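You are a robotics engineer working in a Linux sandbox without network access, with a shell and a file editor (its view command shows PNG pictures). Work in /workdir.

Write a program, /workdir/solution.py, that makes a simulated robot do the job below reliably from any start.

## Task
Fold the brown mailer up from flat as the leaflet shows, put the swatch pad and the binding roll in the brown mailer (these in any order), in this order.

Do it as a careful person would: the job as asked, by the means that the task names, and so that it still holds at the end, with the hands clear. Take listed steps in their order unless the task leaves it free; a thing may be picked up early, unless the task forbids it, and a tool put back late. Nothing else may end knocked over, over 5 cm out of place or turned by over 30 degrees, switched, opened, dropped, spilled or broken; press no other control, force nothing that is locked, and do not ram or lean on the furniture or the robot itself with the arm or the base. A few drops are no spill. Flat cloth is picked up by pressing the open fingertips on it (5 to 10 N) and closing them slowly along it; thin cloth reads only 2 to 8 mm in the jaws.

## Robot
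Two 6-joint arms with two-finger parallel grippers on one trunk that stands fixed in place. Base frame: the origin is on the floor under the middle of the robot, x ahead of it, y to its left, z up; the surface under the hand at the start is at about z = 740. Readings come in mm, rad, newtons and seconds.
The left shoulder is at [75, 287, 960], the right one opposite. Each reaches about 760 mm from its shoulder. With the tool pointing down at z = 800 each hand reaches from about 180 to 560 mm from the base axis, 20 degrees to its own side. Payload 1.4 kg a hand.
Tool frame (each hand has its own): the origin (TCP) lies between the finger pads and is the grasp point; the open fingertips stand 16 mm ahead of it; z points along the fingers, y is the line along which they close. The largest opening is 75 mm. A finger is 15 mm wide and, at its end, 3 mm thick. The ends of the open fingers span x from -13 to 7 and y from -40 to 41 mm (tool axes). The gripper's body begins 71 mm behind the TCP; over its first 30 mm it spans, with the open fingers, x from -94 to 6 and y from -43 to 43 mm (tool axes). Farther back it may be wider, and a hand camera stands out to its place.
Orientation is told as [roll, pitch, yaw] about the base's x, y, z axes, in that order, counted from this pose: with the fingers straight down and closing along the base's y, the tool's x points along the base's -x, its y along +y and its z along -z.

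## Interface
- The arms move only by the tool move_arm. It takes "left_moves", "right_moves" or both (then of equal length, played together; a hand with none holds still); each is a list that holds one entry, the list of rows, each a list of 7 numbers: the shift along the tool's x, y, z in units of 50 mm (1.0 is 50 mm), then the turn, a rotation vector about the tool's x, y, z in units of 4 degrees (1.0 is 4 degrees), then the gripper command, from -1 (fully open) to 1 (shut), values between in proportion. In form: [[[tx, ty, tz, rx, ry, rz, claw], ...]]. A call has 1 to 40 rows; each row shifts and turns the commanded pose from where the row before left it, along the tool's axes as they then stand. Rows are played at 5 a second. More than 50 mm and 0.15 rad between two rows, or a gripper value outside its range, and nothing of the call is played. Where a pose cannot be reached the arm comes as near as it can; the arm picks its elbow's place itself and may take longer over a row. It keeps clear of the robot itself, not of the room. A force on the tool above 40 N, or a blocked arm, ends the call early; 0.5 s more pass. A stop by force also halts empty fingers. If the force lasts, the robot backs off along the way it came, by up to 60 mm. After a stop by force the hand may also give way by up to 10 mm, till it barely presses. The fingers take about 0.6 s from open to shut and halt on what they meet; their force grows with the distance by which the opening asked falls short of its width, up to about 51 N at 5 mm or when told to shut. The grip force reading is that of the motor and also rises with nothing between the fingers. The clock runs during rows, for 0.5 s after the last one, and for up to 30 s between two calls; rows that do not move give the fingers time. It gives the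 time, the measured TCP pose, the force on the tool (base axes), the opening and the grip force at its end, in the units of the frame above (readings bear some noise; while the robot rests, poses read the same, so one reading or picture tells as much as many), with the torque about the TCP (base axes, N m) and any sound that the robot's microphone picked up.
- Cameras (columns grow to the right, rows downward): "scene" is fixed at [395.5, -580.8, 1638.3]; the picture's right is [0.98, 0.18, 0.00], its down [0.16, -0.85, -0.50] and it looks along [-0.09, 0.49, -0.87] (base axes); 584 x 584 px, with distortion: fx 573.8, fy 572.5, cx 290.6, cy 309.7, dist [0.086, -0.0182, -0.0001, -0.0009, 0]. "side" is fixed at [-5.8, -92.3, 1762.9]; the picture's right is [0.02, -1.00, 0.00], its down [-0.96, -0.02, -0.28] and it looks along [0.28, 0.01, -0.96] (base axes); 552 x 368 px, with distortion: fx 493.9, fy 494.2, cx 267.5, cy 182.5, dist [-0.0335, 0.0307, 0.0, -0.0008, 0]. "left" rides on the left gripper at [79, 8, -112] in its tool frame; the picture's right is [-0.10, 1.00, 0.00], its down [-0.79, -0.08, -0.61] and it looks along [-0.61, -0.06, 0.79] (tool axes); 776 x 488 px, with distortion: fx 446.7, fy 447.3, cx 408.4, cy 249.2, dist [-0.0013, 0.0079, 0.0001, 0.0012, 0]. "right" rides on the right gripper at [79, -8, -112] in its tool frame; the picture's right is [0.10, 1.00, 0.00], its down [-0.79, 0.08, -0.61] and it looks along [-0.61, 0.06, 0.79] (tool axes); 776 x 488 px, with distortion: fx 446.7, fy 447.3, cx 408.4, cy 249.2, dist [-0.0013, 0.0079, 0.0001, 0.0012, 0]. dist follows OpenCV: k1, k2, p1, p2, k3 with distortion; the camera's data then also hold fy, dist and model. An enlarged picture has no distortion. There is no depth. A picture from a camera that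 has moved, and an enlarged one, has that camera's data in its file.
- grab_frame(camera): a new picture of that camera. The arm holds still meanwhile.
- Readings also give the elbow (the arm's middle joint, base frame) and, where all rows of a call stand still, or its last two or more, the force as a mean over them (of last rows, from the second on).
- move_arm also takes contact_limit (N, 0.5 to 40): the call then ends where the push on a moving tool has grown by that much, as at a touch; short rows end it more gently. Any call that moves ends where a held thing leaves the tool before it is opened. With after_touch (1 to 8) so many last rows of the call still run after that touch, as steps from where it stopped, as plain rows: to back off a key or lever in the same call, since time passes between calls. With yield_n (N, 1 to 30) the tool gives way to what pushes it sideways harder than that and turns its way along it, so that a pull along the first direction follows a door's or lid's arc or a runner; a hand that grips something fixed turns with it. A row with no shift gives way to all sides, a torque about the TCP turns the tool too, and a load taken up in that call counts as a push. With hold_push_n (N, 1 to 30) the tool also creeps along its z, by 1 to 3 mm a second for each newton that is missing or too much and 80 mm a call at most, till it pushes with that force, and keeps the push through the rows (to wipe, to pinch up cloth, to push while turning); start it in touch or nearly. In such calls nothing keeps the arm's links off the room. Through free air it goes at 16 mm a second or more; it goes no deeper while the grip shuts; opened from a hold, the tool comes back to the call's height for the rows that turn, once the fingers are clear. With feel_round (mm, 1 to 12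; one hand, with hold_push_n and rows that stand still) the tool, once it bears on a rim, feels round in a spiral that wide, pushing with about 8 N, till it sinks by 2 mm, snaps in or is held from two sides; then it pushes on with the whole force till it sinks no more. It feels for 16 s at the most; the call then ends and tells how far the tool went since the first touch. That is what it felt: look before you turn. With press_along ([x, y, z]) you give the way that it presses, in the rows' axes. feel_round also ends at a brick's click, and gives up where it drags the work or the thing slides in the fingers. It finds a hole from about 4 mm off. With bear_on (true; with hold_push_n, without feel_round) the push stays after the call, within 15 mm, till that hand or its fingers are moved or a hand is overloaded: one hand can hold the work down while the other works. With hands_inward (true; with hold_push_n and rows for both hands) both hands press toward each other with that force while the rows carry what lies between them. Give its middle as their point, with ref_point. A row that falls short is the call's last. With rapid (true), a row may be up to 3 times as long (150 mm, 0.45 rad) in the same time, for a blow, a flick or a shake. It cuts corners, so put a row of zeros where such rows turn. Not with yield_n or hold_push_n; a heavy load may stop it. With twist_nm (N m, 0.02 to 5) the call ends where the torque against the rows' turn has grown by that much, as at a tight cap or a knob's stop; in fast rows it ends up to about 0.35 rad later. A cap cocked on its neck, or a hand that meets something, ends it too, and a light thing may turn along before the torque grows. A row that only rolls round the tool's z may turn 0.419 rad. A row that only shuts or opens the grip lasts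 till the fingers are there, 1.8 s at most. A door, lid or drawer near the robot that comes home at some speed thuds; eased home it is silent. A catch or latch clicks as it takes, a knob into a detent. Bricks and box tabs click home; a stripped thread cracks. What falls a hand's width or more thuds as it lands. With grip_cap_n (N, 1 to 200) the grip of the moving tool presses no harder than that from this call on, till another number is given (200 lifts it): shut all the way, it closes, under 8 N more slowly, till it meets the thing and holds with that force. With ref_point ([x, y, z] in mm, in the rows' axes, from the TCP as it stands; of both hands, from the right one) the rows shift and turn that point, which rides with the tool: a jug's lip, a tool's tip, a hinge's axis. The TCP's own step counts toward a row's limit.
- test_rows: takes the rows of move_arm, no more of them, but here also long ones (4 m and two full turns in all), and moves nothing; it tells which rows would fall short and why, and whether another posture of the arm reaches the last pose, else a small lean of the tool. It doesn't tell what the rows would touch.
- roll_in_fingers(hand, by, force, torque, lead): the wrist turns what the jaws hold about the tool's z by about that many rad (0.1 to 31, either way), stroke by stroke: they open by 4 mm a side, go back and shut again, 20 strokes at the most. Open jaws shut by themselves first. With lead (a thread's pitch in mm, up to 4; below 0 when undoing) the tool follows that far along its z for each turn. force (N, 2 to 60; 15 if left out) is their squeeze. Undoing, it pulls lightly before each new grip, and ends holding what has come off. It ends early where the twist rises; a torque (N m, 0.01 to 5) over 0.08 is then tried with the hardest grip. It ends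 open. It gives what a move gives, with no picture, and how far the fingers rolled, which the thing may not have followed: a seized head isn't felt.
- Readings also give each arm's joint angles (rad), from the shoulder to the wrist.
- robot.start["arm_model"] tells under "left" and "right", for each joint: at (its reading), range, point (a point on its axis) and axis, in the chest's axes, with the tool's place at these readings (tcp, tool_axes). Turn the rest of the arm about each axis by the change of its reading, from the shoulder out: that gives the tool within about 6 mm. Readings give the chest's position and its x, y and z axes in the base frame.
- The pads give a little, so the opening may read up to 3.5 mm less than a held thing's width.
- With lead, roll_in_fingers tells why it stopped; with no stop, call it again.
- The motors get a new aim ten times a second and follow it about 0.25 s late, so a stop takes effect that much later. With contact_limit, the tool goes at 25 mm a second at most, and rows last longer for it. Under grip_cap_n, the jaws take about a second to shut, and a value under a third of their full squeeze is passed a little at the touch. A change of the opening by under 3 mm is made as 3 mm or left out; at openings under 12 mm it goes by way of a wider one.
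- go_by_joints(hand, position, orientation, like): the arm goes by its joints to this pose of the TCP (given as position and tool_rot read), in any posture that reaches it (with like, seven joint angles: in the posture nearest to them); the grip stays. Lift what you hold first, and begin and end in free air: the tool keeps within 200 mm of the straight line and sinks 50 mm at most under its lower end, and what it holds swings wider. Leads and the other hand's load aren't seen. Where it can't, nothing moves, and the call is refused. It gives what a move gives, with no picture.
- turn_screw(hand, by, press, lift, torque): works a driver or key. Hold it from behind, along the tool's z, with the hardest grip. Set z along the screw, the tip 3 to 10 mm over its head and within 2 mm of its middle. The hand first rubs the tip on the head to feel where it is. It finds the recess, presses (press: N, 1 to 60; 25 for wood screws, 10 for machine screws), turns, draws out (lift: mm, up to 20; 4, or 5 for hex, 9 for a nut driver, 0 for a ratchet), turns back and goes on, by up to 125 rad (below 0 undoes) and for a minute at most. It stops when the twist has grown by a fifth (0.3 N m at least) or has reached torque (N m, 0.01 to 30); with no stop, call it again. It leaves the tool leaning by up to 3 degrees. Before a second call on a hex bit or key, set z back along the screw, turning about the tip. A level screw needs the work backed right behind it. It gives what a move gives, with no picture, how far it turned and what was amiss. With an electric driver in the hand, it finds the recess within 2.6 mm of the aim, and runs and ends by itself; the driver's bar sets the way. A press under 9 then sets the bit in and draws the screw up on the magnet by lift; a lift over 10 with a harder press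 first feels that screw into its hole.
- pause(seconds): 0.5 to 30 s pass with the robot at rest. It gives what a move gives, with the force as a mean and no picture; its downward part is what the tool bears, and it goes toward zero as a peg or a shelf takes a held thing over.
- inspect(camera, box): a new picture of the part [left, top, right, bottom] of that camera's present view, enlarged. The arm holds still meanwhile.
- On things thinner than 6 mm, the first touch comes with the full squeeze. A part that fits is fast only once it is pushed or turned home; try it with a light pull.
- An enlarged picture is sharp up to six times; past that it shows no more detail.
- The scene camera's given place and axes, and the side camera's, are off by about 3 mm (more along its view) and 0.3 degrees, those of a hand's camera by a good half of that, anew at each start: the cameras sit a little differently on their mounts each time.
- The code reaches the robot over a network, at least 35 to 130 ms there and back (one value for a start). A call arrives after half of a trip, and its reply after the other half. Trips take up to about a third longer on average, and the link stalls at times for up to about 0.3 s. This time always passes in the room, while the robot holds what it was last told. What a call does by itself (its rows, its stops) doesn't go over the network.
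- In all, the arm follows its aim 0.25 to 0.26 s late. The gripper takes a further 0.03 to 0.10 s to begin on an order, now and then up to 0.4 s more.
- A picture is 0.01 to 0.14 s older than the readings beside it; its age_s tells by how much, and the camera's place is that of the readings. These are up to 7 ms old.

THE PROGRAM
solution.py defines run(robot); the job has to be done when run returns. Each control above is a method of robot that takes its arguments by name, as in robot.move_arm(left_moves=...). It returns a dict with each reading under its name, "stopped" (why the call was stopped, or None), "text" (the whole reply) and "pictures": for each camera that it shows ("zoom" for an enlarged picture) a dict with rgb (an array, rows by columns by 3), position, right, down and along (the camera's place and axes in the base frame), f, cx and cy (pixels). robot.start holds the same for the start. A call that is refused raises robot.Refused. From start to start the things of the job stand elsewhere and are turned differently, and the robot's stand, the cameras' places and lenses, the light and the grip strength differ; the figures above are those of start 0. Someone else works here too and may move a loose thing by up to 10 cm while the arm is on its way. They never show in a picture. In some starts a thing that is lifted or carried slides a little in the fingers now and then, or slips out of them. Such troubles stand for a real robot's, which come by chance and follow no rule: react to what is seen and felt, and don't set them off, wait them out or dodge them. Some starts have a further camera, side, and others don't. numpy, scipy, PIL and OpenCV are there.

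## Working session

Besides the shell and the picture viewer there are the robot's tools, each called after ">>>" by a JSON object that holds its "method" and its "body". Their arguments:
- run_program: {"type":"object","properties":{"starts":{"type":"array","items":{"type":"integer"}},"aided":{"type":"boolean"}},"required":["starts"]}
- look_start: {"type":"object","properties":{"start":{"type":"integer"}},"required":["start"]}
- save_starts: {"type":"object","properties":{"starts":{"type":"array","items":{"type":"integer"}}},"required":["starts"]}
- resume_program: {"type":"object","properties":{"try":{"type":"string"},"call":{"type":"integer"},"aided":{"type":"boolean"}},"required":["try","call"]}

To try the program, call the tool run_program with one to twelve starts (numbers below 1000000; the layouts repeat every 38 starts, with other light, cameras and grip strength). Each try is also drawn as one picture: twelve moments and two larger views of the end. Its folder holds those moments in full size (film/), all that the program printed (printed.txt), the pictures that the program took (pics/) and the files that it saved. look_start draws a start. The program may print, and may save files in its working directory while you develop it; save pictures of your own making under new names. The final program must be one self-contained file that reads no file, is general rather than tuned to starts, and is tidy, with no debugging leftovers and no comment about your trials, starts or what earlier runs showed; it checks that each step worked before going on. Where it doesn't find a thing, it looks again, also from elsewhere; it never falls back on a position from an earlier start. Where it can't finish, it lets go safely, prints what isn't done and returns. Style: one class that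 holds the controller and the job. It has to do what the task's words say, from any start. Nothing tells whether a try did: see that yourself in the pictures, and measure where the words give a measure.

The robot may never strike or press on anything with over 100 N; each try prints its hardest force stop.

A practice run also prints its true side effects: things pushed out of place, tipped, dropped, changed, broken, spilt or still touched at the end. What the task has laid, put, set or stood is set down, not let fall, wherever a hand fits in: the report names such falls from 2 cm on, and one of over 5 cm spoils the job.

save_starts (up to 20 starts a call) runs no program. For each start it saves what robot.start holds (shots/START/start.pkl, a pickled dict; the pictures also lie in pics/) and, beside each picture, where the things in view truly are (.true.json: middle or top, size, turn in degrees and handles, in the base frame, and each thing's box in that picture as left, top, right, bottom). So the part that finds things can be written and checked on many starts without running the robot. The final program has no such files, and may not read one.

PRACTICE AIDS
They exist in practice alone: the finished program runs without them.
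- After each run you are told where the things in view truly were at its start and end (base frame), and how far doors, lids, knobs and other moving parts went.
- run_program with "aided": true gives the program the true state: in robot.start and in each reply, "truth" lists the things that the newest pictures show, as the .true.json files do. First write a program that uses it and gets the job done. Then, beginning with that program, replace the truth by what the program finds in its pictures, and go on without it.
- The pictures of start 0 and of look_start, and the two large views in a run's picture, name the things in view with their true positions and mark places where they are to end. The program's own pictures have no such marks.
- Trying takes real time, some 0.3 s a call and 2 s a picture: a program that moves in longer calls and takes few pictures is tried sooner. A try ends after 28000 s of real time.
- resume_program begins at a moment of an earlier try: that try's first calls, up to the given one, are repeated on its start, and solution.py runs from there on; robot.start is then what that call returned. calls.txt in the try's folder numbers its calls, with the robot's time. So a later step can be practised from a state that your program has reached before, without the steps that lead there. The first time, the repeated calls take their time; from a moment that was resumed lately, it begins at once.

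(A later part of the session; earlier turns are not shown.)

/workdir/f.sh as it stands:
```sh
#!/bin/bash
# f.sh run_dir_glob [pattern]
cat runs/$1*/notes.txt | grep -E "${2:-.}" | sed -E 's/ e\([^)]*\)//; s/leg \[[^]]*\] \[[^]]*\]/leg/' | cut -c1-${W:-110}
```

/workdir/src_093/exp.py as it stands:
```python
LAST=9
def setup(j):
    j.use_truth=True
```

```bash
cd /workdir && cat src/d_job.py
```

```text
    # ---- Trying and checking

    def park(self, hand):
        self.travel(hand, self.within_reach(hand, OVERVIEW))

    def review(self, hand, *creases):
        """Looks at the whole mailer from the hand's parking place."""
        self.park(hand)
        self.look(hand, *creases, far=120)

    def withdraw(self, hand):
        """Lets go, and draws the hand back along its fingers and up."""
        self.take_stock(hand)
        if self.reading[f'{hand}_finger_force'] > 5 and self.width(hand) > 2:
            self.grip(hand, min(self.width(hand) + 14, JAWS), grip_cap_n=200)
        origin, axes, _ = self.frame(hand)
        for back, height in ((45, 70), (25, 120)):
            point = self.tip(hand) - back * self.aim[hand][1][:, 2] @ axes
            with suppress(Trouble):
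                self.move(hand, Step(np.maximum(point, (-999, -999, height)), speed=15))

    def bend(self, hand, crease, least, action, *details):
        """Repeats an action till a crease is seen to stay at that angle at least."""
        for _ in range(4):
            try:
                action(hand, *details)
            except Trouble as trouble:
                self.note(f'TROUBLE {trouble}')
                self.withdraw(hand)
                self.review(hand, crease)
            if self.angles[crease] >= least:
                return
            self.note(f'RETRY {crease}')
        raise Trouble(f'the crease of the {crease} panel does not stay folded')

    def hold(self, hand, spot, turn, opening=50, pull=(0, 0)):
        """Pins the mailer's floor to the table with the fingertips."""
        point = vec(*spot, CARD + 2)
        self.travel(hand, Step(point + (-30, 10, 85), tool(*turn), opening))
        self.move(hand, Step(point + 6 * UP), Step(point, speed=3),
                  Step(point, push=-6 * UP, rows=2))
        self.move(hand, Step(self.tip(hand), push=(*pull, -20 if opening else -14), rows=3))
        self.note('hold')

    def unhold(self, hand):
        origin, axes, _ = self.frame(hand)
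        place, turn = self.aim[hand]
        point = (place + turn @ TIP - origin) @ axes
        self.move(hand, Step(point, rows=4), Step(point + 8 * UP, speed=5),
                  Step(point + (-30, 10, 85)))
        self.park(hand)

    # ---- Front and back wall

    def crease_wall(self, hand, wall):
        """Breaks a wall's crease: one finger stands on the blank, the other lifts the rim."""
        s, v, lean, height, top = (1, 113, -7, 55.5, 35) if wall == 'back' else (-1, 65, 0, 58, 32)
        rest = np.radians(max(self.angles.get(wall, 0), 0))
        ahead = 70.8 - height * np.cos(rest)
        rim = height * np.sin(rest)
        first = max(np.degrees(np.arcsin((rim - 7) / 71)), 0) if rim > 3 else -2
        bite = min(rim, 7)

        def step(roll, opening=None, push=(0, 0, 0), above=0, **more):
            sin, cos = np.sin(np.radians(roll)), np.cos(np.radians(roll))
            gap = opening or ahead * cos - 1.5 + np.sqrt(height ** 2 - (bite + ahead * sin) ** 2)
            return Step((s * (64 - ahead - above * sin), v, CARD + 2 + above * cos),
                        tool(-90, -s * roll, lean), opening or gap - 18, push,
                        (0, -s * gap / 2, 16), **more)

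        self.travel(hand, step(first, JAWS, above=80))
        self.look(hand)
        self.move(hand, step(first, JAWS, above=12), step(first, JAWS, speed=4),
                  step(first, JAWS, -26 * UP))
        self.note(f'down {first:.0f}')
        self.move(hand, step(first, push=-26 * UP), grip_cap_n=18 if rim < 3 else 11)
        for roll in np.linspace(first, top, 5)[1:]:
            self.move(hand, step(roll, push=(-s * min(3 + roll / 8, 7), 0, -26), rows=3),
                      grip_cap_n=18 if roll < 18 and rim < 3 else 12)
            self.note(f'roll{roll:.0f}')
            if self.width(hand) < 54:
                break
        else:
            self.wait(4)
        self.move(hand, step(roll, JAWS, -6 * UP, rows=3), step(max(first, 15), JAWS, -3 * UP),
                  step(15, JAWS, above=80), grip_cap_n=200)
        self.angles[wall] = 14
        if wall == 'back':
            self.look(hand, wall)
        else:
            self.review(hand, wall)

    def overfold(self, hand, wall, v):
        """Presses a wall on till its ears bear on the blank, and waits till its crease has set."""
        s = 1 if wall == 'back' else -1
        _, axes, mirror = self.frame(hand)
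        turn = axes.T @ self.aim[hand][1] @ mirror
        for angle, force in ((136, 6), (142, 8), (146, 10), (149, 12), (149, 12)):
            u, _, z = self.tip(hand)
            radius = np.clip(np.hypot(u - 64 * s, z), 34, 54)
            point = touch([wall], {wall: angle}, (s * (64 + radius), v), turn)
            outward, _, normal = fold({wall: angle})[wall][0].T
            self.move(hand, Step(point, push=force * normal + s * outward * (44 - radius) / 4,
                                 speed=3, rows=3))
            self.note(f'over{angle}')
        self.wait(15)
        self.angles.update({wall: 88, **{f'{side} {wall} ear': -20 - 8 * s for side in HANDS}})

    def lift_lid(self, hand):
        """Takes the lid's wing between the open fingers and swings the back wall up with it."""
        def under(angle, push=2, out=0, above=0):
            # Wall angle, the tool's yaw, roll and twist.
            yaw, roll, twist = blend(angle, [(10, 38, 68, 10), (35, 32, 76, 25), (50, 28, 75, 38),
                                             (70, 20, 68, 52), (90, 14, 62, 65), (120, 15, 62, 72)])
            turn, shift = fold({'back': angle})['back']
            return Step(turn @ (198, 142 + out, 0) + shift + above * UP,
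                        tool(yaw, roll) @ spin((0, 0, twist)), JAWS, push * turn[:, 2],
                        (5.5, JAWS / 2, -24), 12)

        self.review(hand)
        first = max(self.angles['back'] - 4, 9.5)
        self.travel(hand, under(first, 0, 60, 80))
        self.move(hand, under(first, 0, 50, 10), under(first, 0, 40), under(first, 0))
        self.note('under')
        self.move(hand, *map(under, np.linspace(first + 8, 120, 12)))
        self.note('lift')
        self.wait(4)
        self.move(hand, *(under(angle, 0) for angle in range(110, 50, -10)), under(55, 0, 60))
        self.angles['back'] = 60
        self.look(hand, 'back', locate=False)

    def raise_back_wall(self, hand):
        def behind(angle, push=1.5, out=0):
            # Wall angle, the tool's yaw, roll and lean, the spot of the card under the tip.
            *turn, u, v = blend(angle, [(45, 35, 52, 0, 200, 108), (70, 25, 45, 0, 200, 108),
                                        (90, 10, 30, 5, 190, 102), (110, -20, 22, 8, 150, 80),
                                        (125, -55, 22, 10, 112, 62), (132, -70, 22, 10, 108, 60)])
            turn, normal = tool(*turn), fold({'back': angle})['back'][0][:, 2]
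            point = touch(['back', 'lid', 'left wing'], {'back': angle}, (u, v), turn)
            return Step(point + (0, out, 0), turn, 0, push * normal, speed=12)

        first = self.angles['back'] - 8
        self.travel(hand, behind(first, 0, 65))
        self.move(hand, behind(first, 0), *map(behind, np.linspace(first + 5, 132, 16)))
        self.overfold(hand, 'back', 60)
        self.move(hand, *(behind(angle, 0) for angle in range(140, 70, -5)), behind(75, 0, 70))
        self.travel(hand, Step((0, 210, 150), tool(-30, 10, 15)))
        self.look(hand, 'back')

    @staticmethod
    def behind_front_wall(angle, push=3):
        turn, normal = tool(-90, -20, 31), fold({'front': angle})['front'][0][:, 2]
        return Step(touch(['front'], {'front': angle}, (-108, 67), turn), turn, 0, push * normal,
                    speed=10)

    def raise_front_wall(self, hand):
        behind = self.behind_front_wall
        self.review(hand, 'front')
        first = self.angles['front']
        self.travel(hand, Step((-135, 80, 100), behind(0).turn, 0))
        self.move(hand, Step((-138, 67, 30)))
        low = self.land(hand, Step(vec(-136, 67, 0))) + 2.5
        self.note(f'land {low:.1f}')
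        self.move(hand, Step((-136, 67, low), rows=3))
        for u, push in ((-124, 0), (-120, 1), (-116, 3), (-115, 5)):
            self.move(hand, behind(30, push)._replace(point=vec(u, 67, low), rows=3))
        self.note('under')
        self.follow(hand, *([behind(angle, 5) for angle in range(last - 15, last + 1, 5)]
                            for last in (45, 70, 90, 110, 130)))
        self.overfold(hand, 'front', 67)
        self.move(hand, *(behind(angle, 0) for angle in range(140, 60, -10)), Step((-95, 90, 100)))
        self.review(hand, 'front')

    def square_front_wall(self, hand):
        """Pushes the front wall upright again, so that its ears sink below the sides' tops."""
        behind = self.behind_front_wall
        above = behind(62, 0)._replace(point=behind(62).point + (0, 25, 70), speed=30)
        self.travel(hand, above)
        self.move(hand, behind(62, 0))
        self.follow(hand, [behind(80, 0), behind(97)], [behind(97)], [behind(97)])
        self.wait(3)
        self.move(hand, behind(75, 0), above)
        self.angles['front'] = 85
        self.review(hand, 'front')

    # ---- Ears

    def fold_ear(self, hand, wall):
        name, ear, s = f'{hand} {wall} ear', f'left {wall} ear', 1 if wall == 'back' else -1
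        # Ear angle, the tool's yaw, roll and lean, the tip's place along and up the ear.
        if wall == 'back':
            table = [(-44, 77, 40, -18, 52, 39), (0, 36, 50, -4, 48, 36), (50, 30, 57, 6, 43, 25),
                     (100, 24, 52, 22, 40, 24), (158, 37, 52, 30, 41, 23)]
        elif hand == 'left':
            table = [(-32, 79, 7, -39, 50, 24), (0, 66, 21, -34, 47, 22),
                     (50, 33, 26, -33, 43, 22), (100, 53, 23, -34, 40, 23),
                     (158, 62, 3, -41, 41, 22)]
        else:
            table = [(-32, -93, -36, 46, 50, 23), (0, -93, -44, 44, 47, 22),
                     (50, -96, -33, 46, 43, 22), (100, -76, 15, 48, 40, 23),
                     (158, -84, 15, 49, 41, 22)]

        def on_ear(angle, push=3):
            *turn, along, up = blend(angle, table)
            turn, angles = tool(*turn), {wall: self.angles[wall], ear: angle}
            return Step(touch([ear], angles, (s * (64 + up), 100 + along), turn), turn, 0,
                        push * fold(angles)[ear][0][:, 2], speed=10)

        def drawn_back(step, far, up):
            return step._replace(point=step.point - far * step.turn[:, 2] + up * UP)

        first = table[0][0]
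        if wall == 'back':
            self.travel(hand, drawn_back(on_ear(first, 0), 95, 25))
            self.look(hand, name)
            first = min(first, self.angles[name] - 16)
        else:
            self.travel(hand, drawn_back(on_ear(first, 0), 35, 60))
        self.move(hand, drawn_back(on_ear(first, 0), 30, 10), on_ear(first, 0))
        self.note('behind')
        self.follow(hand, *([on_ear(last - 12), on_ear(last)] for last in range(-12, 140, 24)),
                    [on_ear(146)], [on_ear(153)], [on_ear(155)])
        self.wait(12)
        self.note('held')
        end = on_ear(72, 0)
        self.move(hand, *(on_ear(angle, 0) for angle in (145, 130, 115, 100, 85)), end,
                  drawn_back(end, 50, 10), drawn_back(end, 75, 35))
        self.angles[name] = 90
        if wall == 'back':
            self.look(hand, name, locate=False)
        self.review(hand, *[name] * (wall == 'front'))

    # ---- Side walls

    def side_step(self, hand, v, z, roll, opening, finger=0, push=(0, 0), shift=0, **more):
        """A step across a side wall, with the least lean toward the robot that the reach allows."""
        for lean in range(14, 52, 3):
            u = -15 + (lean - 14) / 2
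            if self.room(hand, [Step((u, *spot), tool(0, 0, lean))
                                for spot in ((92, 66), (92, 10), (66, 66))]) > 15:
                break
        return Step(vec(u + shift, v, z + 5.5 * np.sin(np.radians(lean))), tool(0, roll, lean),
                    opening, vec(0, *push), (0, finger * opening / 2, 16), **more)

    def raise_side(self, hand):
        """Bends a side's rim up off the table, gets a finger under it and swings the side up."""
        step = partial(self.side_step, hand)
        self.travel(hand, step(225, 90, 12, JAWS, 1))
        self.look(hand)
        table = self.land(hand, step(233, 0, 12, JAWS, 1))
        self.move(hand, step(233, table, 12, JAWS, 1, (0, -3)),
                  step(225, table, 12, JAWS, 1, (-8, -3), speed=2))
        self.note(f'rim {table:.1f}')
        self.move(hand, *(step(164 + 60 * np.cos(angle), table + 60 * np.sin(angle), 12, JAWS, 1,
                               (-7, 0)) for angle in np.radians((6, 14, 22, 30, 36, 41))))
        self.note('lift')
        self.wait(3)
        self.move(hand, step(220, 38, 20, JAWS, 1, speed=8), step(240, 30, 38, JAWS, 1, speed=8))
        self.angles.update({f'{hand} outer': 0, f'{hand} top': 0, f'{hand} inner': 12})
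        self.look(hand, f'{hand} inner', locate=False)
        if self.angles[f'{hand} inner'] < 6:
            raise Trouble('the rim of the side has not come up')
        self.move(hand, step(236, 12, 38, JAWS, 1), step(232, table + 3.5, 38, JAWS, 1, speed=3),
                  step(217, table + 3.5, 38, JAWS, 1, (-2, 0), speed=4))
        self.note('under')
        for v, z in ((210, 16), (190, 42), (166, 62), (133, 79), (102, 88)):
            self.move(hand, step(v, z, 38, JAWS, 1, speed=8))
        self.note('up')
        self.wait(5)
        self.move(hand, step(150, 78, 38, JAWS, 1, speed=12), step(215, 60, 38, JAWS, 1, speed=14),
                  step(235, 95, 38, JAWS, 1))
        self.angles.update({f'{hand} outer': 46, f'{hand} top': 6, f'{hand} inner': 10})
        self.look(hand, f'{hand} outer', locate=False)

    def roll_side(self, hand, again):
        """Pushes a side upright and rolls its inner wall over the ears."""
        step = partial(self.side_step, hand)
        # The inner fingertip's place, the tool's roll, the opening and the push.
        path = [(68, 59, 22, 45, 0, -3), (69, 43, 12, 38, 0, -3), (73, 30, 0, 34, 0, -2),
                (85, 23, 0, 24, 0, 0)]
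        if again:
            self.travel(hand, step(175, 100, 42, JAWS, 1))
            self.move(hand, step(165, 33, 42, JAWS, 1), step(125, 38, 42, JAWS, 1, (-1, 0), speed=8),
                      step(109, 42, 42, JAWS, 1, (-2, 0), speed=6, rows=3))
        else:
            self.move(hand, step(235, 95, 45, 13, 1, rows=5), step(205, 55, 45, 13, -1))
            path = [(160, 64, 42, 13, -1, 0), (128, 82, 36, 13, -2, 0), (101, 89, 30, 13, -3, 0),
                    (86, 85, 20, 13, -3, -2), (76, 77, 10, 13, -2, -3), (76, 77, 10, 52, -1, -3),
                    (72, 71, 24, 51, 0, -3), *path]
        for v, z, roll, opening, *push in path:
            self.move(hand, step(v, z, roll, opening, -1, push, speed=7, rows=3))
            self.note(f'{v},{z}')

    def pinch_side(self, hand):
        """Squeezes a side shut and draws its inner wall down, so that the tabs enter the slots."""
        for z in (18, 13, 11):
            self.move(hand, Step(self.tip(hand), push=-8 * UP, rows=2))
            self.grip(hand, 0, grip_cap_n=200)
            self.wait(1)
            self.note('pinch')
            if self.width(hand) < 11:
                break
            self.move(hand, Step(self.tip(hand), rows=2))
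            self.grip(hand, self.width(hand) + 11)
            self.move(hand, self.side_step(hand, 99, z, 0, self.opening[hand], speed=5, rows=2))
        if not 6 < self.width(hand) < 11:
            raise Trouble('the side is not between the fingers')
        clicks = self.clicks
        for cap in (26, 22, 19, 17, 15, 13):
            if self.clicks >= clicks + 2 or self.tip(hand)[2] < 13:
                break
            self.move(hand, Step(self.tip(hand), push=-28 * UP, rows=3), grip_cap_n=cap)
            self.note(f'slide{cap}')
        self.move(hand, Step(self.tip(hand), rows=3))
        self.grip(hand, 26, grip_cap_n=200)
        self.move(hand, self.side_step(hand, 100, 78, 0, 26))

    def press_side(self, hand, shift):
        step = partial(self.side_step, hand, shift=shift)
        self.move(hand, step(100, 78, 0, 0, rows=4))
        self.land(hand, step(99, 62, 0, 0))
        for force in (14, 22):
            self.move(hand, Step(self.tip(hand), push=-force * UP, rows=3))
            self.note(f'press{force}')
        self.move(hand, step(99.5, 66, 0, 0, rows=3), step(100, 82, 0, 0))

    def close_side(self, hand):
        """Rolls a side shut and presses it down till both its tabs have clicked home."""
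        home = self.clicks + 2
        for again in range(5):
            try:
                self.roll_side(hand, again)
                self.pinch_side(hand)
                self.press_side(hand, 0)
                if self.clicks == home - 1:
                    self.press_side(hand, 25)
                self.move(hand, self.side_step(hand, 130, 130, 10, 0))
            except Trouble as trouble:
                self.note(f'TROUBLE {trouble}')
                self.withdraw(hand)
            angles = (90, 90, 90) if self.clicks >= home else (50, 37, 70)
            self.angles.update(zip((f'{hand} outer', f'{hand} top', f'{hand} inner'), angles))
            self.review(hand)
            if self.clicks >= home:
                self.angles.update(front=88, back=88)
                return
            self.note('RETRY side')
        raise Trouble(f'the tabs of the {hand} side do not click home')

    # ---- The job

    def stages(self):
        def levers():
            self.park('right')
            self.bend('left', 'front', 12, self.crease_wall, 'front')
            self.bend('left', 'back', 9, self.crease_wall, 'back')
            self.park('left')

        def lid():
            self.hold('right', (-26, 55), (-100, -50, 8), 0)
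            self.bend('left', 'back', 45, self.lift_lid)

        def back():
            self.bend('left', 'back', 82, self.raise_back_wall)
            self.unhold('right')

        def front():
            self.hold('left', (16, 40), (-10, 0, 34), pull=(-3, 0))
            self.bend('right', 'front', 76, self.raise_front_wall)

        def ears(hand):
            for wall in ('back', 'front'):
                self.bend(hand, f'{hand} {wall} ear', 72, self.fold_ear, wall)

        def ears_l():
            self.unhold('left')
            self.hold('right', (15, 40), (-32, 0, 42))
            self.review('left')
            ears('left')
            self.bend('left', 'front', 80, self.square_front_wall)

        def side_r():
            self.unhold('right')
            self.hold('left', (8, 36), (-20, 0, 36))
            self.bend('right', 'right outer', 25, self.raise_side)

        return [self.survey, levers, lid, back, front, lambda: ears('right'), ears_l,
                lambda: self.bend('left', 'left outer', 25, self.raise_side), lambda: self.close_side('left'),
                side_r, lambda: self.close_side('right'), lambda: self.unhold('left')]

    def note(self, text):
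        pass
```

```bash
cd /workdir && cat src/harness.py src/exp.py; cat smoke.py dry.py; cat off.py
```

```text
import pickle, glob, builtins, time, traceback, os
np.set_printoptions(precision=1,suppress=True,linewidth=200)
def print(*a):
    with open('notes.txt','a') as f: builtins.print(*a,file=f)
TN={'tuck flap':'tuck','front wall':'front','back wall':'back','lid':'lid'}
for _s in HANDS:
    for _n,_k in [('outer wall','outer'),('wall top','top'),('inner wall','inner'),('front ear','front ear'),('back ear','back ear'),('lid wing','wing')]: TN[f'{_s} {_n}']=f'{_s} {_k}'
MID={'floor':(0,0),'back':(92.9,0),'front':(-92.9,0),'lid':(184.3,0)}
for _s,_k in SIDE.items(): MID.update({_s+' back ear':(91.8,128.4*_k),_s+' front ear':(-91.8,128.4*_k),_s+' inner':(0,196.4*_k),_s+' outer':(0,132.4*_k),_s+' top':(0,164.8*_k),_s+' wing':(186.1,113.4*_k)})
def short(n): return n if ' ' not in n else n[0].upper()+''.join(w[0] for w in n.split()[1:])
def truth_of(truth):
    C={};an={}
    for t in truth or []:
        if t['name'].startswith('brown') and 'centre' in t:
            n=TN.get(t['name'][13:],'floor');C[n]=t['centre']
            if 'now' in t: an[n]=t['now']
            if n=='floor': fl=t
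    return C,an
def plain(x):
    if hasattr(x,'_fields'): return {'__nt':type(x).__name__,'v':[plain(a) for a in x]}
    if isinstance(x,dict): return {k:plain(v) for k,v in x.items()}
    if isinstance(x,(list,tuple)): return type(x)(plain(v) for v in x)
    return x.copy() if isinstance(x,np.ndarray) else x
def unplain(x):
    if isinstance(x,dict): return globals()[x['__nt']](*map(unplain,x['v'])) if '__nt' in x else {k:unplain(v) for k,v in x.items()}
    if isinstance(x,(list,tuple)): return type(x)(unplain(v) for v in x)
    return x
class Spy:
    def __init__(s,robot): s.r=robot;s.start=robot.start;s.angles={};s.C={};s.T={};s.feed(robot.start)
    def feed(s,r):
        if r.get('truth'):
            s.C,an=truth_of(r['truth']);s.angles.update(an);s.T.update({t['name']:t for t in r['truth']})
        return r
    def pose(s):
        F=fold(s.angles);ks=[k for k in MID if k in s.C and abs((F[k][0]@vec(*MID[k],1.4)+F[k][1])[2]+740-s.C[k][2])<2.5]
        if len(ks)<3: return None
        a=np.array([(F[k][0]@vec(*MID[k],1.4)+F[k][1])[:2] for k in ks]);b=np.array([s.C[k][:2] for k in ks]);a0,b0=a-a.mean(0),b-b.mean(0)
        y=np.degrees(np.arctan2((a0[:,0]*b0[:,1]-a0[:,1]*b0[:,0]).sum(),(a0*b0).sum()))
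        return np.r_[b.mean(0)-spin((0,0,y))[:2,:2]@a.mean(0),y]
    def __getattr__(s,n):
        f=getattr(s.r,n);return (lambda **k:s.feed(f(**k))) if callable(f) else f
class Dev(MailerJob):
    gauge=None;use_truth=False
    def __init__(s,robot):
        if robot.start['clock']>0: robot.start={**robot.start,**robot.pause(seconds=.5),'pictures':pickle.load(open('/workdir/shots/0/start.pkl','rb'))['pictures']}
        super().__init__(Spy(robot));s.log=[];s.states={};s.hand='left';s.seen={}
    KEEP=('stages','lastpic','robot','reading','log','states','seen')
    def checkpoint(s,i):
        s.states[i]=dict({k:plain(v) for k,v in s.__dict__.items() if k not in s.KEEP and not callable(v)},_spy=(dict(s.robot.angles),dict(s.robot.T)),_clock=s.reading['clock'],_pos=[s.read_pose(h)[0] for h in HANDS])
        pickle.dump(s.states,open('states.pkl','wb'));print(f'== stage {i} at {s.reading["clock"]:.1f}')
    def restore(s,t0):
        for f in sorted(glob.glob('/workdir/runs/*/states.pkl'))[::-1]:
            S=pickle.load(open(f,'rb'))
            for i,d in sorted(S.items())[::-1]:
                if abs(d['_clock']-t0)<2.5 and sum(np.linalg.norm(p-s.read_pose(h)[0]) for p,h in zip(d['_pos'],HANDS))<3:
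                    s.__dict__.update({k:unplain(v) for k,v in d.items() if k[0]!='_' and k!='use_truth'});s.robot.angles={**d['_spy'][0],**s.robot.angles};s.robot.T={**d['_spy'][1],**s.robot.T}
                    s.order={h:Order(*o[:2],s.opening[h]) for h,o in s.order.items()};s.states={k:v for k,v in S.items() if k<i};print('resumed',f,i);return i
        raise SystemExit('no state')
    def picture(s,c):
        s.lastpic=super().picture(c);return s.lastpic
    def shoot(s,hand):
        shot=super().shoot(hand);p=s.lastpic;v=s.sight(hand,shot)
        s.log.append(dict(cam=hand,pic=p,tag=f"{s.reading['clock']:.0f}",posture=shot[0],mount=shot[1][:2],view=v[:2],pose=s.pose.copy(),angles=dict(s.angles),tpose=s.tpose(),tangles=dict(s.robot.angles),T=dict(s.robot.T),clock=s.reading['clock'],reading={k:v for k,v in s.reading.items() if k not in('pictures','text','truth')}))
        return shot
    def tpose(s):
        t=s.robot.pose()
        return t if t is None or s.gauge is None else t+s.gauge
    def play(s,rows,**k):
        s.hand=list(rows)[0];super().play(rows,**k)
    def survey(s):
        t=time.process_time();r=super().survey();tp=s.robot.pose()
        if tp is not None: s.gauge=s.pose-tp
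        print('survey',s.pose,'gauge',s.gauge,'cpu',round(time.process_time()-t));return r
    def note(s,text):
        h=s.hand;_,ax,_=s.frame(h);an=s.robot.angles;tp=s.tpose()
        ch=' '.join(f'{short(k)}={v:.0f}' for k,v in an.items() if abs(v-s.seen.get(k,0))>=1.5);s.seen.update({k:v for k,v in an.items() if abs(v-s.seen.get(k,0))>=1.5})
        mv='' if tp is None or np.abs((tp-s.pose)/(2.5,2.5,1)).max()<1 else f'M{np.r_[(tp-s.pose)[:2]@spin((0,0,tp[2]))[:2,:2],tp[2]-s.pose[2]].round().astype(int)}'
        if s.robot.C.get('floor',(0,0,0))[2]>743: mv+=f" UP{s.robot.C['floor'][2]-741:.0f}"
        err=(s.true_pose(h)[0]+s.true_pose(h)[1]@TIP-s.aim[h][0]-s.aim[h][1]@TIP)@ax
        f=lambda a:','.join(f'{x:.0f}' for x in a)
        print(f"[{s.reading['clock']:.0f}] {text}: {h[0]}({f(s.tip(h))}) e({f(err)}) F({f(vec(*s.reading[h+'_wrist_force'])@ax)}) g{s.width(h):.0f}/{s.reading[h+'_finger_force']:.0f} {ch} {mv} {'CLICK'*s.reading['text'].count('click')}".replace('-0,','0,').replace('-0)','0)'))
    def look(s,hand,*creases,**k):
        f=super().look(hand,*creases,**k);s.hand=hand;s.log[-1].update(creases=creases,k=k);tp=s.tpose()
        s.note(f"look{len(s.log)-1} n{len(f.edges.chosen)} a{agreement(*f[:3]):.2f} "+' '.join(f'{short(c)}:{s.angles[c]:.0f}/{s.robot.angles.get(c,0):.0f}' for c in creases))
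        return f
def run(robot):
    t0=robot.start['clock'];j=Dev(robot);first=j.restore(t0) if t0>0 else 0
    try:
        setup(j)
        for i,st in enumerate(j.stages()):
            if first<=i<=LAST: j.checkpoint(i);st()
        j.checkpoint(min(LAST+1,i+1))
    except Exception as e:
        tb=traceback.extract_tb(e.__traceback__);print('EXC',type(e).__name__,str(e)[:200],[f'{t.name}:{t.lineno}' for t in tb[1:]][:6])
        for j.hand in HANDS: j.note('end')
    pickle.dump(plain(j.log),open('log.pkl','wb'))
LAST=12
def setup(j):
    j.use_truth=True
"""smoke.py run stage: runs solution.py against a kinematic fake from that checkpoint; prints the call to resume from"""
import sys,pickle,glob,os,runpy,numpy as np,cv2
from scipy.spatial.transform import Rotation
R=sys.argv[1].split('_');d=os.path.abspath(glob.glob(f'runs/{int(R[0]):03d}_'+('start'+R[1] if R[1:] else '*'))[0]);S=pickle.load(open(d+'/states.pkl','rb'))[int(sys.argv[2])]
pics=pickle.load(open('shots/25/start.pkl','rb'))['pictures'];FD=np.diag([-1.,1,-1])
class Fake:
    class Refused(Exception): pass
    def __init__(s):
        s.P={h:(p,(S['order'][h]['v'] if isinstance(S['order'][h],dict) else S['order'][h])[1]) for h,p in zip(('left','right'),S['_pos'])};s.g=dict(S['opening']);s.t=S['_clock'];s.start=s.rep()
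        if s.t==0: s.start=pickle.load(open('/workdir/shots/25/start.pkl','rb'))
    def rep(s):
        r={'stopped':None,'clock':s.t,'text':'','pictures':{}}
        for h in s.P: r.update({h+'_position':s.P[h][0],h+'_tool_rot':Rotation.from_matrix(s.P[h][1]@FD).as_euler('xyz'),h+'_grip_width':max(s.g[h],9),h+'_finger_force':10,h+'_wrist_force':(0,0,0),h+'_moment':(0,0,0)})
        return r
    def move_arm(s,**k):
        for h in s.P:
            for r in k.get(h+'_moves',[[]])[0]:
                r=np.array(r);assert np.linalg.norm(r[:3])<=1 and np.linalg.norm(r[3:6])*4<=8.59
                p,R=s.P[h];s.P[h]=p+R@r[:3]*50,R@cv2.Rodrigues(np.radians(r[3:6]*4))[0];s.g[h]=(1-r[6])*37.5
        s.t+=.7+.2*max(len(v[0]) for n,v in k.items() if 'moves' in n);return s.rep()
    def pause(s,seconds): s.t+=seconds;return s.rep()
    def grab_frame(s,camera):
        p=dict(pics[camera if camera in pics else 'scene'])
        if camera in s.P: m=S['mount'][camera];x,R=s.P[camera];A=m[1]@R.T;p.update(position=x+R@m[0],right=A[0],down=A[1],along=A[2])
        return {'pictures':{camera:p},'text':'','stopped':None,'clock':s.t}
os.makedirs('/tmp/smoke',exist_ok=True);os.chdir('/tmp/smoke');open('notes.txt','w').close()
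f=Fake();runpy.run_path('/workdir/solution.py')['run'](f);t=open('notes.txt').read()
print(t[t.index('EXC'):][:400] if 'EXC' in t else f'ok {f.t-S["_clock"]:.0f} s, {len(t)} chars')
print('resume',os.path.basename(d),[l.split()[:2] for l in open(d+'/calls.txt') if abs(float(l.split()[1])-S['_clock'])<.7])
import sys,pickle,inspect
src=''.join(open('src/'+f).read() for f in('a_head.py','a2_eye.py','b_arm.py','c_see.py','d_job.py'));exec(src)
import geo
np.set_printoptions(precision=0,suppress=True,linewidth=200)
SHORT={'front':'F','back':'B','lid':'lid','tuck':'tk'}
for s in HANDS:
    for n,k in(('outer','O'),('top','T'),('inner','I'),('front ear','fe'),('back ear','be'),('wing','w')): SHORT[f'{s} {n}']=s[0].upper()+k
class Fake:
    def __init__(s,start):
        s.start=start;s.P={h:(vec(*start[h+'_position']),Rotation.from_euler('xyz',start[h+'_tool_rot']).as_matrix()@FINGERS_DOWN) for h in HANDS};s.g={h:75 for h in HANDS};s.t=0
    def rep(s):
        r={'stopped':None,'clock':s.t,'text':''}
        for h in HANDS: r.update({h+'_position':s.P[h][0],h+'_tool_rot':Rotation.from_matrix(s.P[h][1]@FINGERS_DOWN).as_euler('xyz'),h+'_grip_width':max(s.g[h],9),h+'_finger_force':10,h+'_wrist_force':(0,0,0)})
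        return r
    def move_arm(s,**k):
        for h in HANDS:
            for r in k.get(h+'_moves',[[]])[0]:
                assert np.linalg.norm(r[:3])<=1 and np.linalg.norm(r[3:6])*4<=8.59
                p,R=s.P[h];s.P[h]=p+R@r[:3]*50,R@spin(vec(*r[3:6])*4);s.g[h]=(1-r[6])*37.5
        s.t+=.7+.2*max(len(v[0]) for n,v in k.items() if 'moves' in n);return s.rep()
    def pause(s,seconds): s.t+=seconds;return s.rep()
class Dry(MailerJob):
    def __init__(s,k,pose):
        super().__init__(Fake(pickle.load(open(f'shots/{k}/start.pkl','rb'))));s.pose=vec(*pose);s.rec=[];s.free=False
    def true_pose(s,h): return s.aim[h] if h in s.aim else super().true_pose(h)
    def look(s,hand,*a,**k):
        s.rec[-1]['look']=hand
    def press_side(s,*a): super().press_side(*a);s.clicks+=2
    def hold(s,*a,**k): s.free=False;super().hold(*a,**k)
    def bend(s,hand,c,least,action,*d):
        action(hand,*d)
    def swing(s,h,st):
        s.free=True;r=super().swing(h,st);s.free=False;return r
    def row(s,h,*a):
        r=super().row(h,*a);fn=[f.function for f in inspect.stack(0) if f.function not in('row','swing','straight','move','travel','<listcomp>','<dictcomp>','<lambda>','<module>')][:2] or ['-']
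        s.rec.append(dict(h=h,P={x:s.aim[x] for x in HANDS},g=dict(s.opening),an=dict(s.angles),free=s.free,fn=fn[0]+'<'+fn[-1],pose=s.pose.copy()));return r
def spheres(j,h,P,g):
    q,m=j.inverse(h,*P);_,_,pts,ax=j.forward(h,q);S=geo.spheres_c(g);J4,el=pts[3],pts[2]
    return np.vstack([P[0]+S[:,:3]@P[1].T,pts[4]+25*ax[4],J4,(2*J4+el)/3,(J4+2*el)/3,el]),np.r_[S[:,3],geo.ARM_R],m
def check(j,tray=None,verbose=True,lim=dict(ik=12,slab=15,hands=15,card=12,board=20,tray=10,wall=20)):
    worst={}
    for r in j.rec:
        h=r['h'];C,rr,m=spheres(j,h,r['P'][h],r['g'][h]);o='left' if h=='right' else 'right';C2,r2,_=spheres(j,o,r['P'][o],r['g'][o])
        box=lambda lo,hi:(np.linalg.norm(np.maximum(np.maximum(vec(*lo)-C,C-vec(*hi)),0),axis=1)-rr).min()
        v=dict(ik=m,slab=box((-200,-360,830),(130,360,890)),hands=(np.linalg.norm(C[:,None]-C2,axis=2)-rr[:,None]-r2).min())
        if r['free']:
            L=(C-(r['pose'][0],r['pose'][1],740))@spin((0,0,r['pose'][2]));t,_=geo.tree({SHORT[k]:a for k,a in r['an'].items()});v['card']=min((t.query(L)[0]-rr).min(),(L[:,2]-rr).min())
        if tray is not None:
            d=np.stack([((tray[0]+195+.5*(C[:,2]-740))-C[:,0])*.894,C[:,1]-tray[1]-340,C[:,2]-1010],1);v['board']=(np.where((d>0).any(1),np.linalg.norm(np.maximum(d,0),axis=1),d.max(1))-rr).min()
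            v['tray']=box((tray[0]-140,tray[1]-135,740),(tray[0]+140,tray[1]+135,795));v['wall']=(tray[0]+411-C[:,0]-rr).min()
        for k,x in v.items():
            if x<lim[k]: key=(r['fn'],h[0],k);worst[key]=min(worst.get(key,(99,'')),(x,str(((r['P'][h][0]+16*r['P'][h][1][:,2]-(r['pose'][0],r['pose'][1],740))@spin((0,0,r['pose'][2]))).round().astype(int).tolist()).replace(' ','')+'FM'[not r['free']]))
    return worst
if __name__=='__main__':
    for pose in eval(sys.argv[1]):
        j=Dry(30,pose)
        try:
            for h in HANDS: j.travel(h,j.within_reach(h,Step((20,170,190),tool(-75,0,10))))
            j.rec=[]
            for st in j.stages()[1:]: st()
        except Trouble as e: print(e,j.rec[-1]['fn'])
        print(pose,round(j.robot.t),'; '.join(f'{a} {b} {c} {v[0]:.0f} {v[1]}' for (a,b,c),v in check(j).items()))
import sys,pickle,glob,time
src=''.join(open('src/'+f).read() for f in('a_head.py','a2_eye.py','b_arm.py','c_see.py','d_job.py'));exec(src)
from mont import mont
from PIL import Image
np.set_printoptions(precision=1,suppress=True,linewidth=200)
h=open('src/harness.py').read();exec(h[h.index('def plain'):h.index('class Spy')])
def rundir(r=None):
    R=str(r).split('_')
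    return glob.glob(f'runs/{int(R[0]):03d}_'+('start'+R[1] if R[1:] else '*'))[0] if r else sorted(glob.glob('runs/*'))[-1]
def load(r=None):
    d=rundir(r);return pickle.load(open(d+'/log.pkl','rb')),pickle.load(open(d+'/states.pkl','rb'))
def job(state):
    j=MailerJob.__new__(MailerJob);j.__dict__.update(unplain(plain(state)));return j
def shot_of(e): return e['posture'],view_of(e['pic'])._replace(position=e['mount'][0],axes=e['mount'][1])
def view_at(e): return view_of(e['pic'])._replace(position=e['view'][0],axes=e['view'][1])
def draw(img,view,pose,angles,col=(0,255,0),all_=False):
    img=np.ascontiguousarray(img)
    if all_:
        T,S=placed(pose,angles);P=np.einsum('nij,nj->ni',T[EDGE_PANEL],EDGE_POINT+UP*1.4)+S[EDGE_PANEL]
    else:
        ch,fl=outline(view,pose,angles);P=carried(pose,angles,ch,fl)
    for p in project(view,P):
        if abs(p).max()<3000: cv2.circle(img,(int(p[0]*8),int(p[1]*8)),10,col,-1,cv2.LINE_AA,3)
    return img
def show(ims,n=3,w=520,tags=None):
    ims=[cv2.resize(m,(w,int(w*m.shape[0]/m.shape[1])),interpolation=cv2.INTER_AREA) for m in ims]
    Image.fromarray(mont(ims,n,None,tags or [str(i) for i in range(len(ims))])).save('v/a.png')
```

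>>> {"method": "run_program", "body": {"starts": [3,22], "aided": true}}

```text
start 3: the program ran to its end; ended at 628 s after 342 calls; force stops 0; side effects: mailer is still touched; picture: runs/094_start3/film.png
truly, at the start (base frame, mm): brown mailer middle [420.0, 154.0, 741.0], turned -78.0 degrees; swatch pad middle [478.0, -136.0, 752.0], turned 47.0 degrees; brown mailer inside top [423.0, 155.0, 743.0], turned -78.0 degrees; binding roll middle [319.0, -153.0, 756.0], turned -172.0 degrees; brown mailer front wall middle [329.0, 134.0, 741.0], turned to 0.0 degrees (shut 90.0, open 0.0); brown mailer left front ear middle [303.0, 260.0, 741.0], turned to -0.0 degrees (shut 90.0, open 0.0); brown mailer left outer wall middle [392.0, 283.0, 741.0], turned to 0.0 degrees (shut 90.0, open 0.0); brown mailer left wall top middle [385.0, 315.0, 741.0], turned to 0.0 degrees (shut 90.0, open 0.0); brown mailer left inner wall middle [378.0, 346.0, 741.0], turned to 0.0 degrees (shut 90.0, open 0.0); brown mailer back wall middle [511.0, 174.0, 741.0], turned to -0.0 degrees (shut 90.0, open 0.0); brown mailer left back ear middle [482.0, 299.0, 741.0], turned to 0.0 degrees (shut 90.0, open 0.0); brown mailer right front ear middle [357.0, 9.0, 741.0], turned to -0.0 degrees (shut 90.0, open 0.0); tray middle [439.0, -335.0, 767.0], turned -90.0 degrees; brown mailer right outer wall middle [447.0, 24.0, 741.0], turned to 0.0 degrees (shut 90.0, open 0.0); brown mailer right wall top middle [454.0, -7.0, 741.0], turned to 0.0 degrees (shut 90.0, open 0.0); brown mailer right back ear middle [536.0, 48.0, 741.0], turned to 0.0 degrees (shut 90.0, open 0.0)
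truly, at the end (base frame, mm): brown mailer middle [430.0, 156.0, 741.0], turned -75.0 degrees; swatch pad middle [478.0, -136.0, 752.0], turned 47.0 degrees; brown mailer inside top [433.0, 157.0, 743.0], turned -75.0 degrees; binding roll middle [319.0, -153.0, 756.0], turned -172.0 degrees; brown mailer right back ear middle [491.0, 69.0, 771.0], turned to 89.7 degrees (shut 90.0, open 0.0); brown mailer right front ear middle [418.0, 48.0, 772.0], turned to 87.3 degrees (shut 90.0, open 0.0); brown mailer back wall middle [493.0, 173.0, 771.0], turned to 86.1 degrees (shut 90.0, open 0.0); brown mailer front wall middle [365.0, 139.0, 770.0], turned to 84.1 degrees (shut 90.0, open 0.0); brown mailer right outer wall middle [464.0, 28.0, 742.0], turned to 0.1 degrees (shut 90.0, open 0.0); brown mailer right wall top middle [472.0, -3.0, 742.0], turned to -0.1 degrees (shut 90.0, open 0.0); brown mailer lid middle [499.0, 175.0, 862.0], turned to -0.2 degrees (shut 90.0, open 0.0); brown mailer right lid wing middle [529.0, 65.0, 863.0], turned to -0.0 degrees (shut 90.0, open 0.0); brown mailer left back ear middle [440.0, 261.0, 771.0], turned to 91.4 degrees (shut 90.0, open 0.0); brown mailer left front ear middle [367.0, 243.0, 772.0], turned to 89.9 degrees (shut 90.0, open 0.0); brown mailer right inner wall middle [480.0, -34.0, 742.0], turned to -0.0 degrees (shut 90.0, open 0.0); brown mailer left wall top middle [394.0, 291.0, 790.0], turned to 35.4 degrees (shut 90.0, open 0.0)
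truly, parts that move: brown mailer front wall turns from 90 (shut) to 0 (open) degrees: 0 at the start, 0 to 140.5 on the way, 84.1 at the end; brown mailer left front ear turns from 90 (shut) to 0 (open) degrees: -0 at the start, -11.9 to 150.4 on the way, 89.9 at the end; brown mailer left outer wall turns from 90 (shut) to 0 (open) degrees: 0 at the start, 0 to 92 on the way, 51.6 at the end; brown mailer left wall top turns from 90 (shut) to 0 (open) degrees: 0 at the start, 0 to 65 on the way, 35.4 at the end; brown mailer left inner wall turns from 90 (shut) to 0 (open) degrees: 0 at the start, 0 to 123.2 on the way, 73.4 at the end; brown mailer back wall turns from 90 (shut) to 0 (open) degrees: -0 at the start, -0 to 150.6 on the way, 86.1 at the end; brown mailer left back ear turns from 90 (shut) to 0 (open) degrees: 0 at the start, -44.1 to 156.1 on the way, 91.4 at the end; brown mailer right front ear turns from 90 (shut) to 0 (open) degrees: -0 at the start, -11.9 to 147.1 on the way, 87.3 at the end

start 22: the program ran to its end; ended at 645 s after 347 calls; force stops 2, the hardest at 40 N; side effects: mailer is still touched; picture: runs/094_start22/film.png
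truly, at the start (base frame, mm): brown mailer middle [412.0, 184.0, 741.0], turned -84.0 degrees; swatch pad middle [564.0, -143.0, 752.0], turned 28.0 degrees; brown mailer inside top [416.0, 185.0, 743.0], turned -84.0 degrees; binding roll middle [433.0, -139.0, 756.0], turned -16.0 degrees; brown mailer left inner wall middle [390.0, 380.0, 741.0], turned to 0.0 degrees (shut 90.0, open 0.0); brown mailer left front ear middle [307.0, 302.0, 741.0], turned to -0.0 degrees (shut 90.0, open 0.0); brown mailer left wall top middle [394.0, 348.0, 741.0], turned to 0.0 degrees (shut 90.0, open 0.0); brown mailer left outer wall middle [397.0, 316.0, 741.0], turned to 0.0 degrees (shut 90.0, open 0.0); tray middle [489.0, -335.0, 767.0], turned -90.0 degrees; brown mailer left back ear middle [489.0, 322.0, 741.0], turned to 0.0 degrees (shut 90.0, open 0.0); cloth middle [480.0, -679.0, 741.0], its own corners [[345.0, -492.0, 741.0], [346.0, -852.0, 742.0], [606.0, -861.0, 741.0], [605.0, -501.0, 741.0]], 100% lying open; brown mailer front wall middle [320.0, 174.0, 741.0], turned to 0.0 degrees (shut 90.0, open 0.0); green tag middle [655.0, -520.0, 780.0], turned -90.0 degrees; brown mailer left lid wing middle [585.0, 318.0, 741.0], turned to 0.0 degrees (shut 90.0, open 0.0)
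truly, at the end (base frame, mm): brown mailer middle [425.0, 191.0, 741.0], turned -85.0 degrees; swatch pad middle [564.0, -143.0, 752.0], turned 28.0 degrees; brown mailer inside top [429.0, 191.0, 743.0], turned -85.0 degrees; binding roll middle [433.0, -139.0, 756.0], turned -16.0 degrees; brown mailer right back ear middle [471.0, 92.0, 771.0], turned to 84.1 degrees (shut 90.0, open 0.0); brown mailer right front ear middle [397.0, 89.0, 771.0], turned to 90.5 degrees (shut 90.0, open 0.0); brown mailer back wall middle [491.0, 197.0, 771.0], turned to 86.0 degrees (shut 90.0, open 0.0); brown mailer right outer wall middle [436.0, 59.0, 742.0], turned to 0.2 degrees (shut 90.0, open 0.0); brown mailer front wall middle [360.0, 186.0, 770.0], turned to 86.7 degrees (shut 90.0, open 0.0); brown mailer right wall top middle [439.0, 27.0, 742.0], turned to -0.1 degrees (shut 90.0, open 0.0); brown mailer lid middle [498.0, 197.0, 862.0], turned to -0.2 degrees (shut 90.0, open 0.0); brown mailer right lid wing middle [507.0, 84.0, 863.0], turned to -0.0 degrees (shut 90.0, open 0.0); brown mailer right inner wall middle [442.0, -5.0, 742.0], turned to -0.0 degrees (shut 90.0, open 0.0); brown mailer left back ear middle [454.0, 294.0, 771.0], turned to 89.3 degrees (shut 90.0, open 0.0); brown mailer left front ear middle [380.0, 288.0, 771.0], turned to 89.3 degrees (shut 90.0, open 0.0); brown mailer left wall top middle [414.0, 329.0, 791.0], turned to 40.3 degrees (shut 90.0, open 0.0)
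truly, parts that move: brown mailer left inner wall turns from 90 (shut) to 0 (open) degrees: 0 at the start, 0 to 117.4 on the way, 69.9 at the end; brown mailer left front ear turns from 90 (shut) to 0 (open) degrees: -0 at the start, -25.7 to 158.4 on the way, 89.3 at the end; brown mailer left wall top turns from 90 (shut) to 0 (open) degrees: 0 at the start, 0 to 71.4 on the way, 40.3 at the end; brown mailer left outer wall turns from 90 (shut) to 0 (open) degrees: 0 at the start, 0 to 90.6 on the way, 51.9 at the end; brown mailer left back ear turns from 90 (shut) to 0 (open) degrees: 0 at the start, -45.3 to 155.3 on the way, 89.3 at the end; brown mailer front wall turns from 90 (shut) to 0 (open) degrees: 0 at the start, 0 to 145.5 on the way, 86.7 at the end; brown mailer left lid wing turns from 90 (shut) to 0 (open) degrees: 0 at the start, 0 to 4.5 on the way, 0.6 at the end; brown mailer right front ear turns from 90 (shut) to 0 (open) degrees: -0 at the start, -25.7 to 152 on the way, 90.5 at the end
```

```bash
cd /workdir && W=130 ./f.sh 094_start3 'look|TROUBLE|RETRY|EXC|CLICK|stage|survey' | head -70
```

```text
== stage 0 at 0.0
survey [409.  165.4  14.6] gauge [-10.6  11.5   2.5] cpu 25
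== stage 1 at 27.2
[52] look22 n41 a0.94 : l(-91,63,85) F(1,-1,-1) g75/0   
[72] look23 n137 a0.99 front:20/19: l(-70,222,149) F(1,0,0) g75/0 front=19  
[76] look24 n67 a0.95 : l(89,111,84) F(-3,2,1) g75/0   
[94] look25 n70 a0.95 back:14/15: l(64,115,90) F(1,0,-1) g75/0 back=15 Lbe=-0 lid=-2  
== stage 2 at 97.2
[104] look26 n48 a0.95 : l(-69,222,150) F(2,-1,1) g75/0   
[125] look27 n0 a0.82 back:63/61: l(144,151,129) F(-1,0,-1) g75/0 back=61 Lw=2 lid=1  
== stage 3 at 125.0
[168] look28 n81 a0.82 back:91/90: l(6,210,148) F(2,1,0) g0/41 back=90 Lbe=-23 Rbe=-23 lid=1  
== stage 4 at 174.2
[180] look29 n72 a0.76 front:17/19: r(-72,221,151) F(1,0,1) g0/42   
[228] look30 n115 a0.83 front:99/84: r(-81,216,151) F(-4,1,-1) g0/41 front=84 Lfe=-1 Rfe=-1  
== stage 5 at 227.8
[232] look31 n65 a0.90 Rbe:-23/-23: r(60,169,136) F(3,0,1) g0/41   
[265] look32 n45 a0.86 Rbe:91/90: r(-16,164,102) F(2,-1,-2) g0/41 Rbe=90  
[268] look33 n115 a0.87 : r(-70,219,150) F(1,-1,0) g0/41   
[307] look34 n118 a0.88 Rfe:100/88: r(-70,220,151) F(-3,1,-1) g0/41 Rfe=88  
== stage 6 at 307.0
[317] look35 n162 a0.95 : l(-73,220,149) F(0,0,-1) g50/0   
[321] look36 n70 a0.93 Lbe:-23/-23: l(72,164,125) F(0,0,1) g0/41   
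[354] look37 n47 a0.96 Lbe:94/94: l(-10,165,107) F(1,-1,-2) g0/41 Lbe=94  
[358] look38 n121 a0.97 : l(-72,220,149) F(-1,1,-1) g0/42   
[394] look39 n123 a1.00 Lfe:100/90: l(-70,220,149) F(2,0,0) g0/42 Lfe=90  
[412] look40 n123 a1.00 front:86/84: l(-71,219,149) F(-2,0,0) g0/41 front=84  
== stage 7 at 411.8
[414] look41 n46 a0.98 : l(-13,189,99) F(-1,0,0) g75/0   
[426] look42 n53 a0.99 Li:12/7: l(-14,211,54) F(-2,-2,0) g75/0 Lt=6 Li=7  
[445] look43 n38 a0.68 Lo:64/46: l(-14,206,117) F(0,0,-1) g75/0 Lo=46 Lt=7 Li=8  
== stage 8 at 444.6
[491] look44 n146 a0.92 : l(-69,221,149) F(3,0,1) g0/41 Lfe=90 Lo=52 Lt=34 Li=71 Lbe=94  
[491] RETRY side: l(-69,221,149) F(3,0,1) g0/41   
[526] look45 n146 a0.92 : l(-70,220,149) F(2,-1,0) g0/41 Lfe=90 Lo=52 Li=73  
[526] RETRY side: l(-70,220,149) F(2,-1,0) g0/41   
[561] look46 n146 a0.92 : l(-70,220,149) F(1,0,-1) g0/39 Lfe=90 Lo=52 Li=73  
[561] RETRY side: l(-70,220,149) F(1,0,-1) g0/39   
[594] look47 n146 a0.92 : l(-70,221,149) F(1,0,0) g0/42 Lfe=90 Lo=52 Lt=34 Li=73  
[594] RETRY side: l(-70,221,149) F(1,0,0) g0/42   
[628] look48 n147 a0.92 : l(-70,222,148) F(-1,0,-1) g0/42 Lfe=90 Lo=52 Lt=35 Li=73  
[628] RETRY side: l(-70,222,148) F(-1,0,-1) g0/42   
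EXC Trouble the tabs of the left side do not click home ['<lambda>:1182', 'close_side:1142']
```

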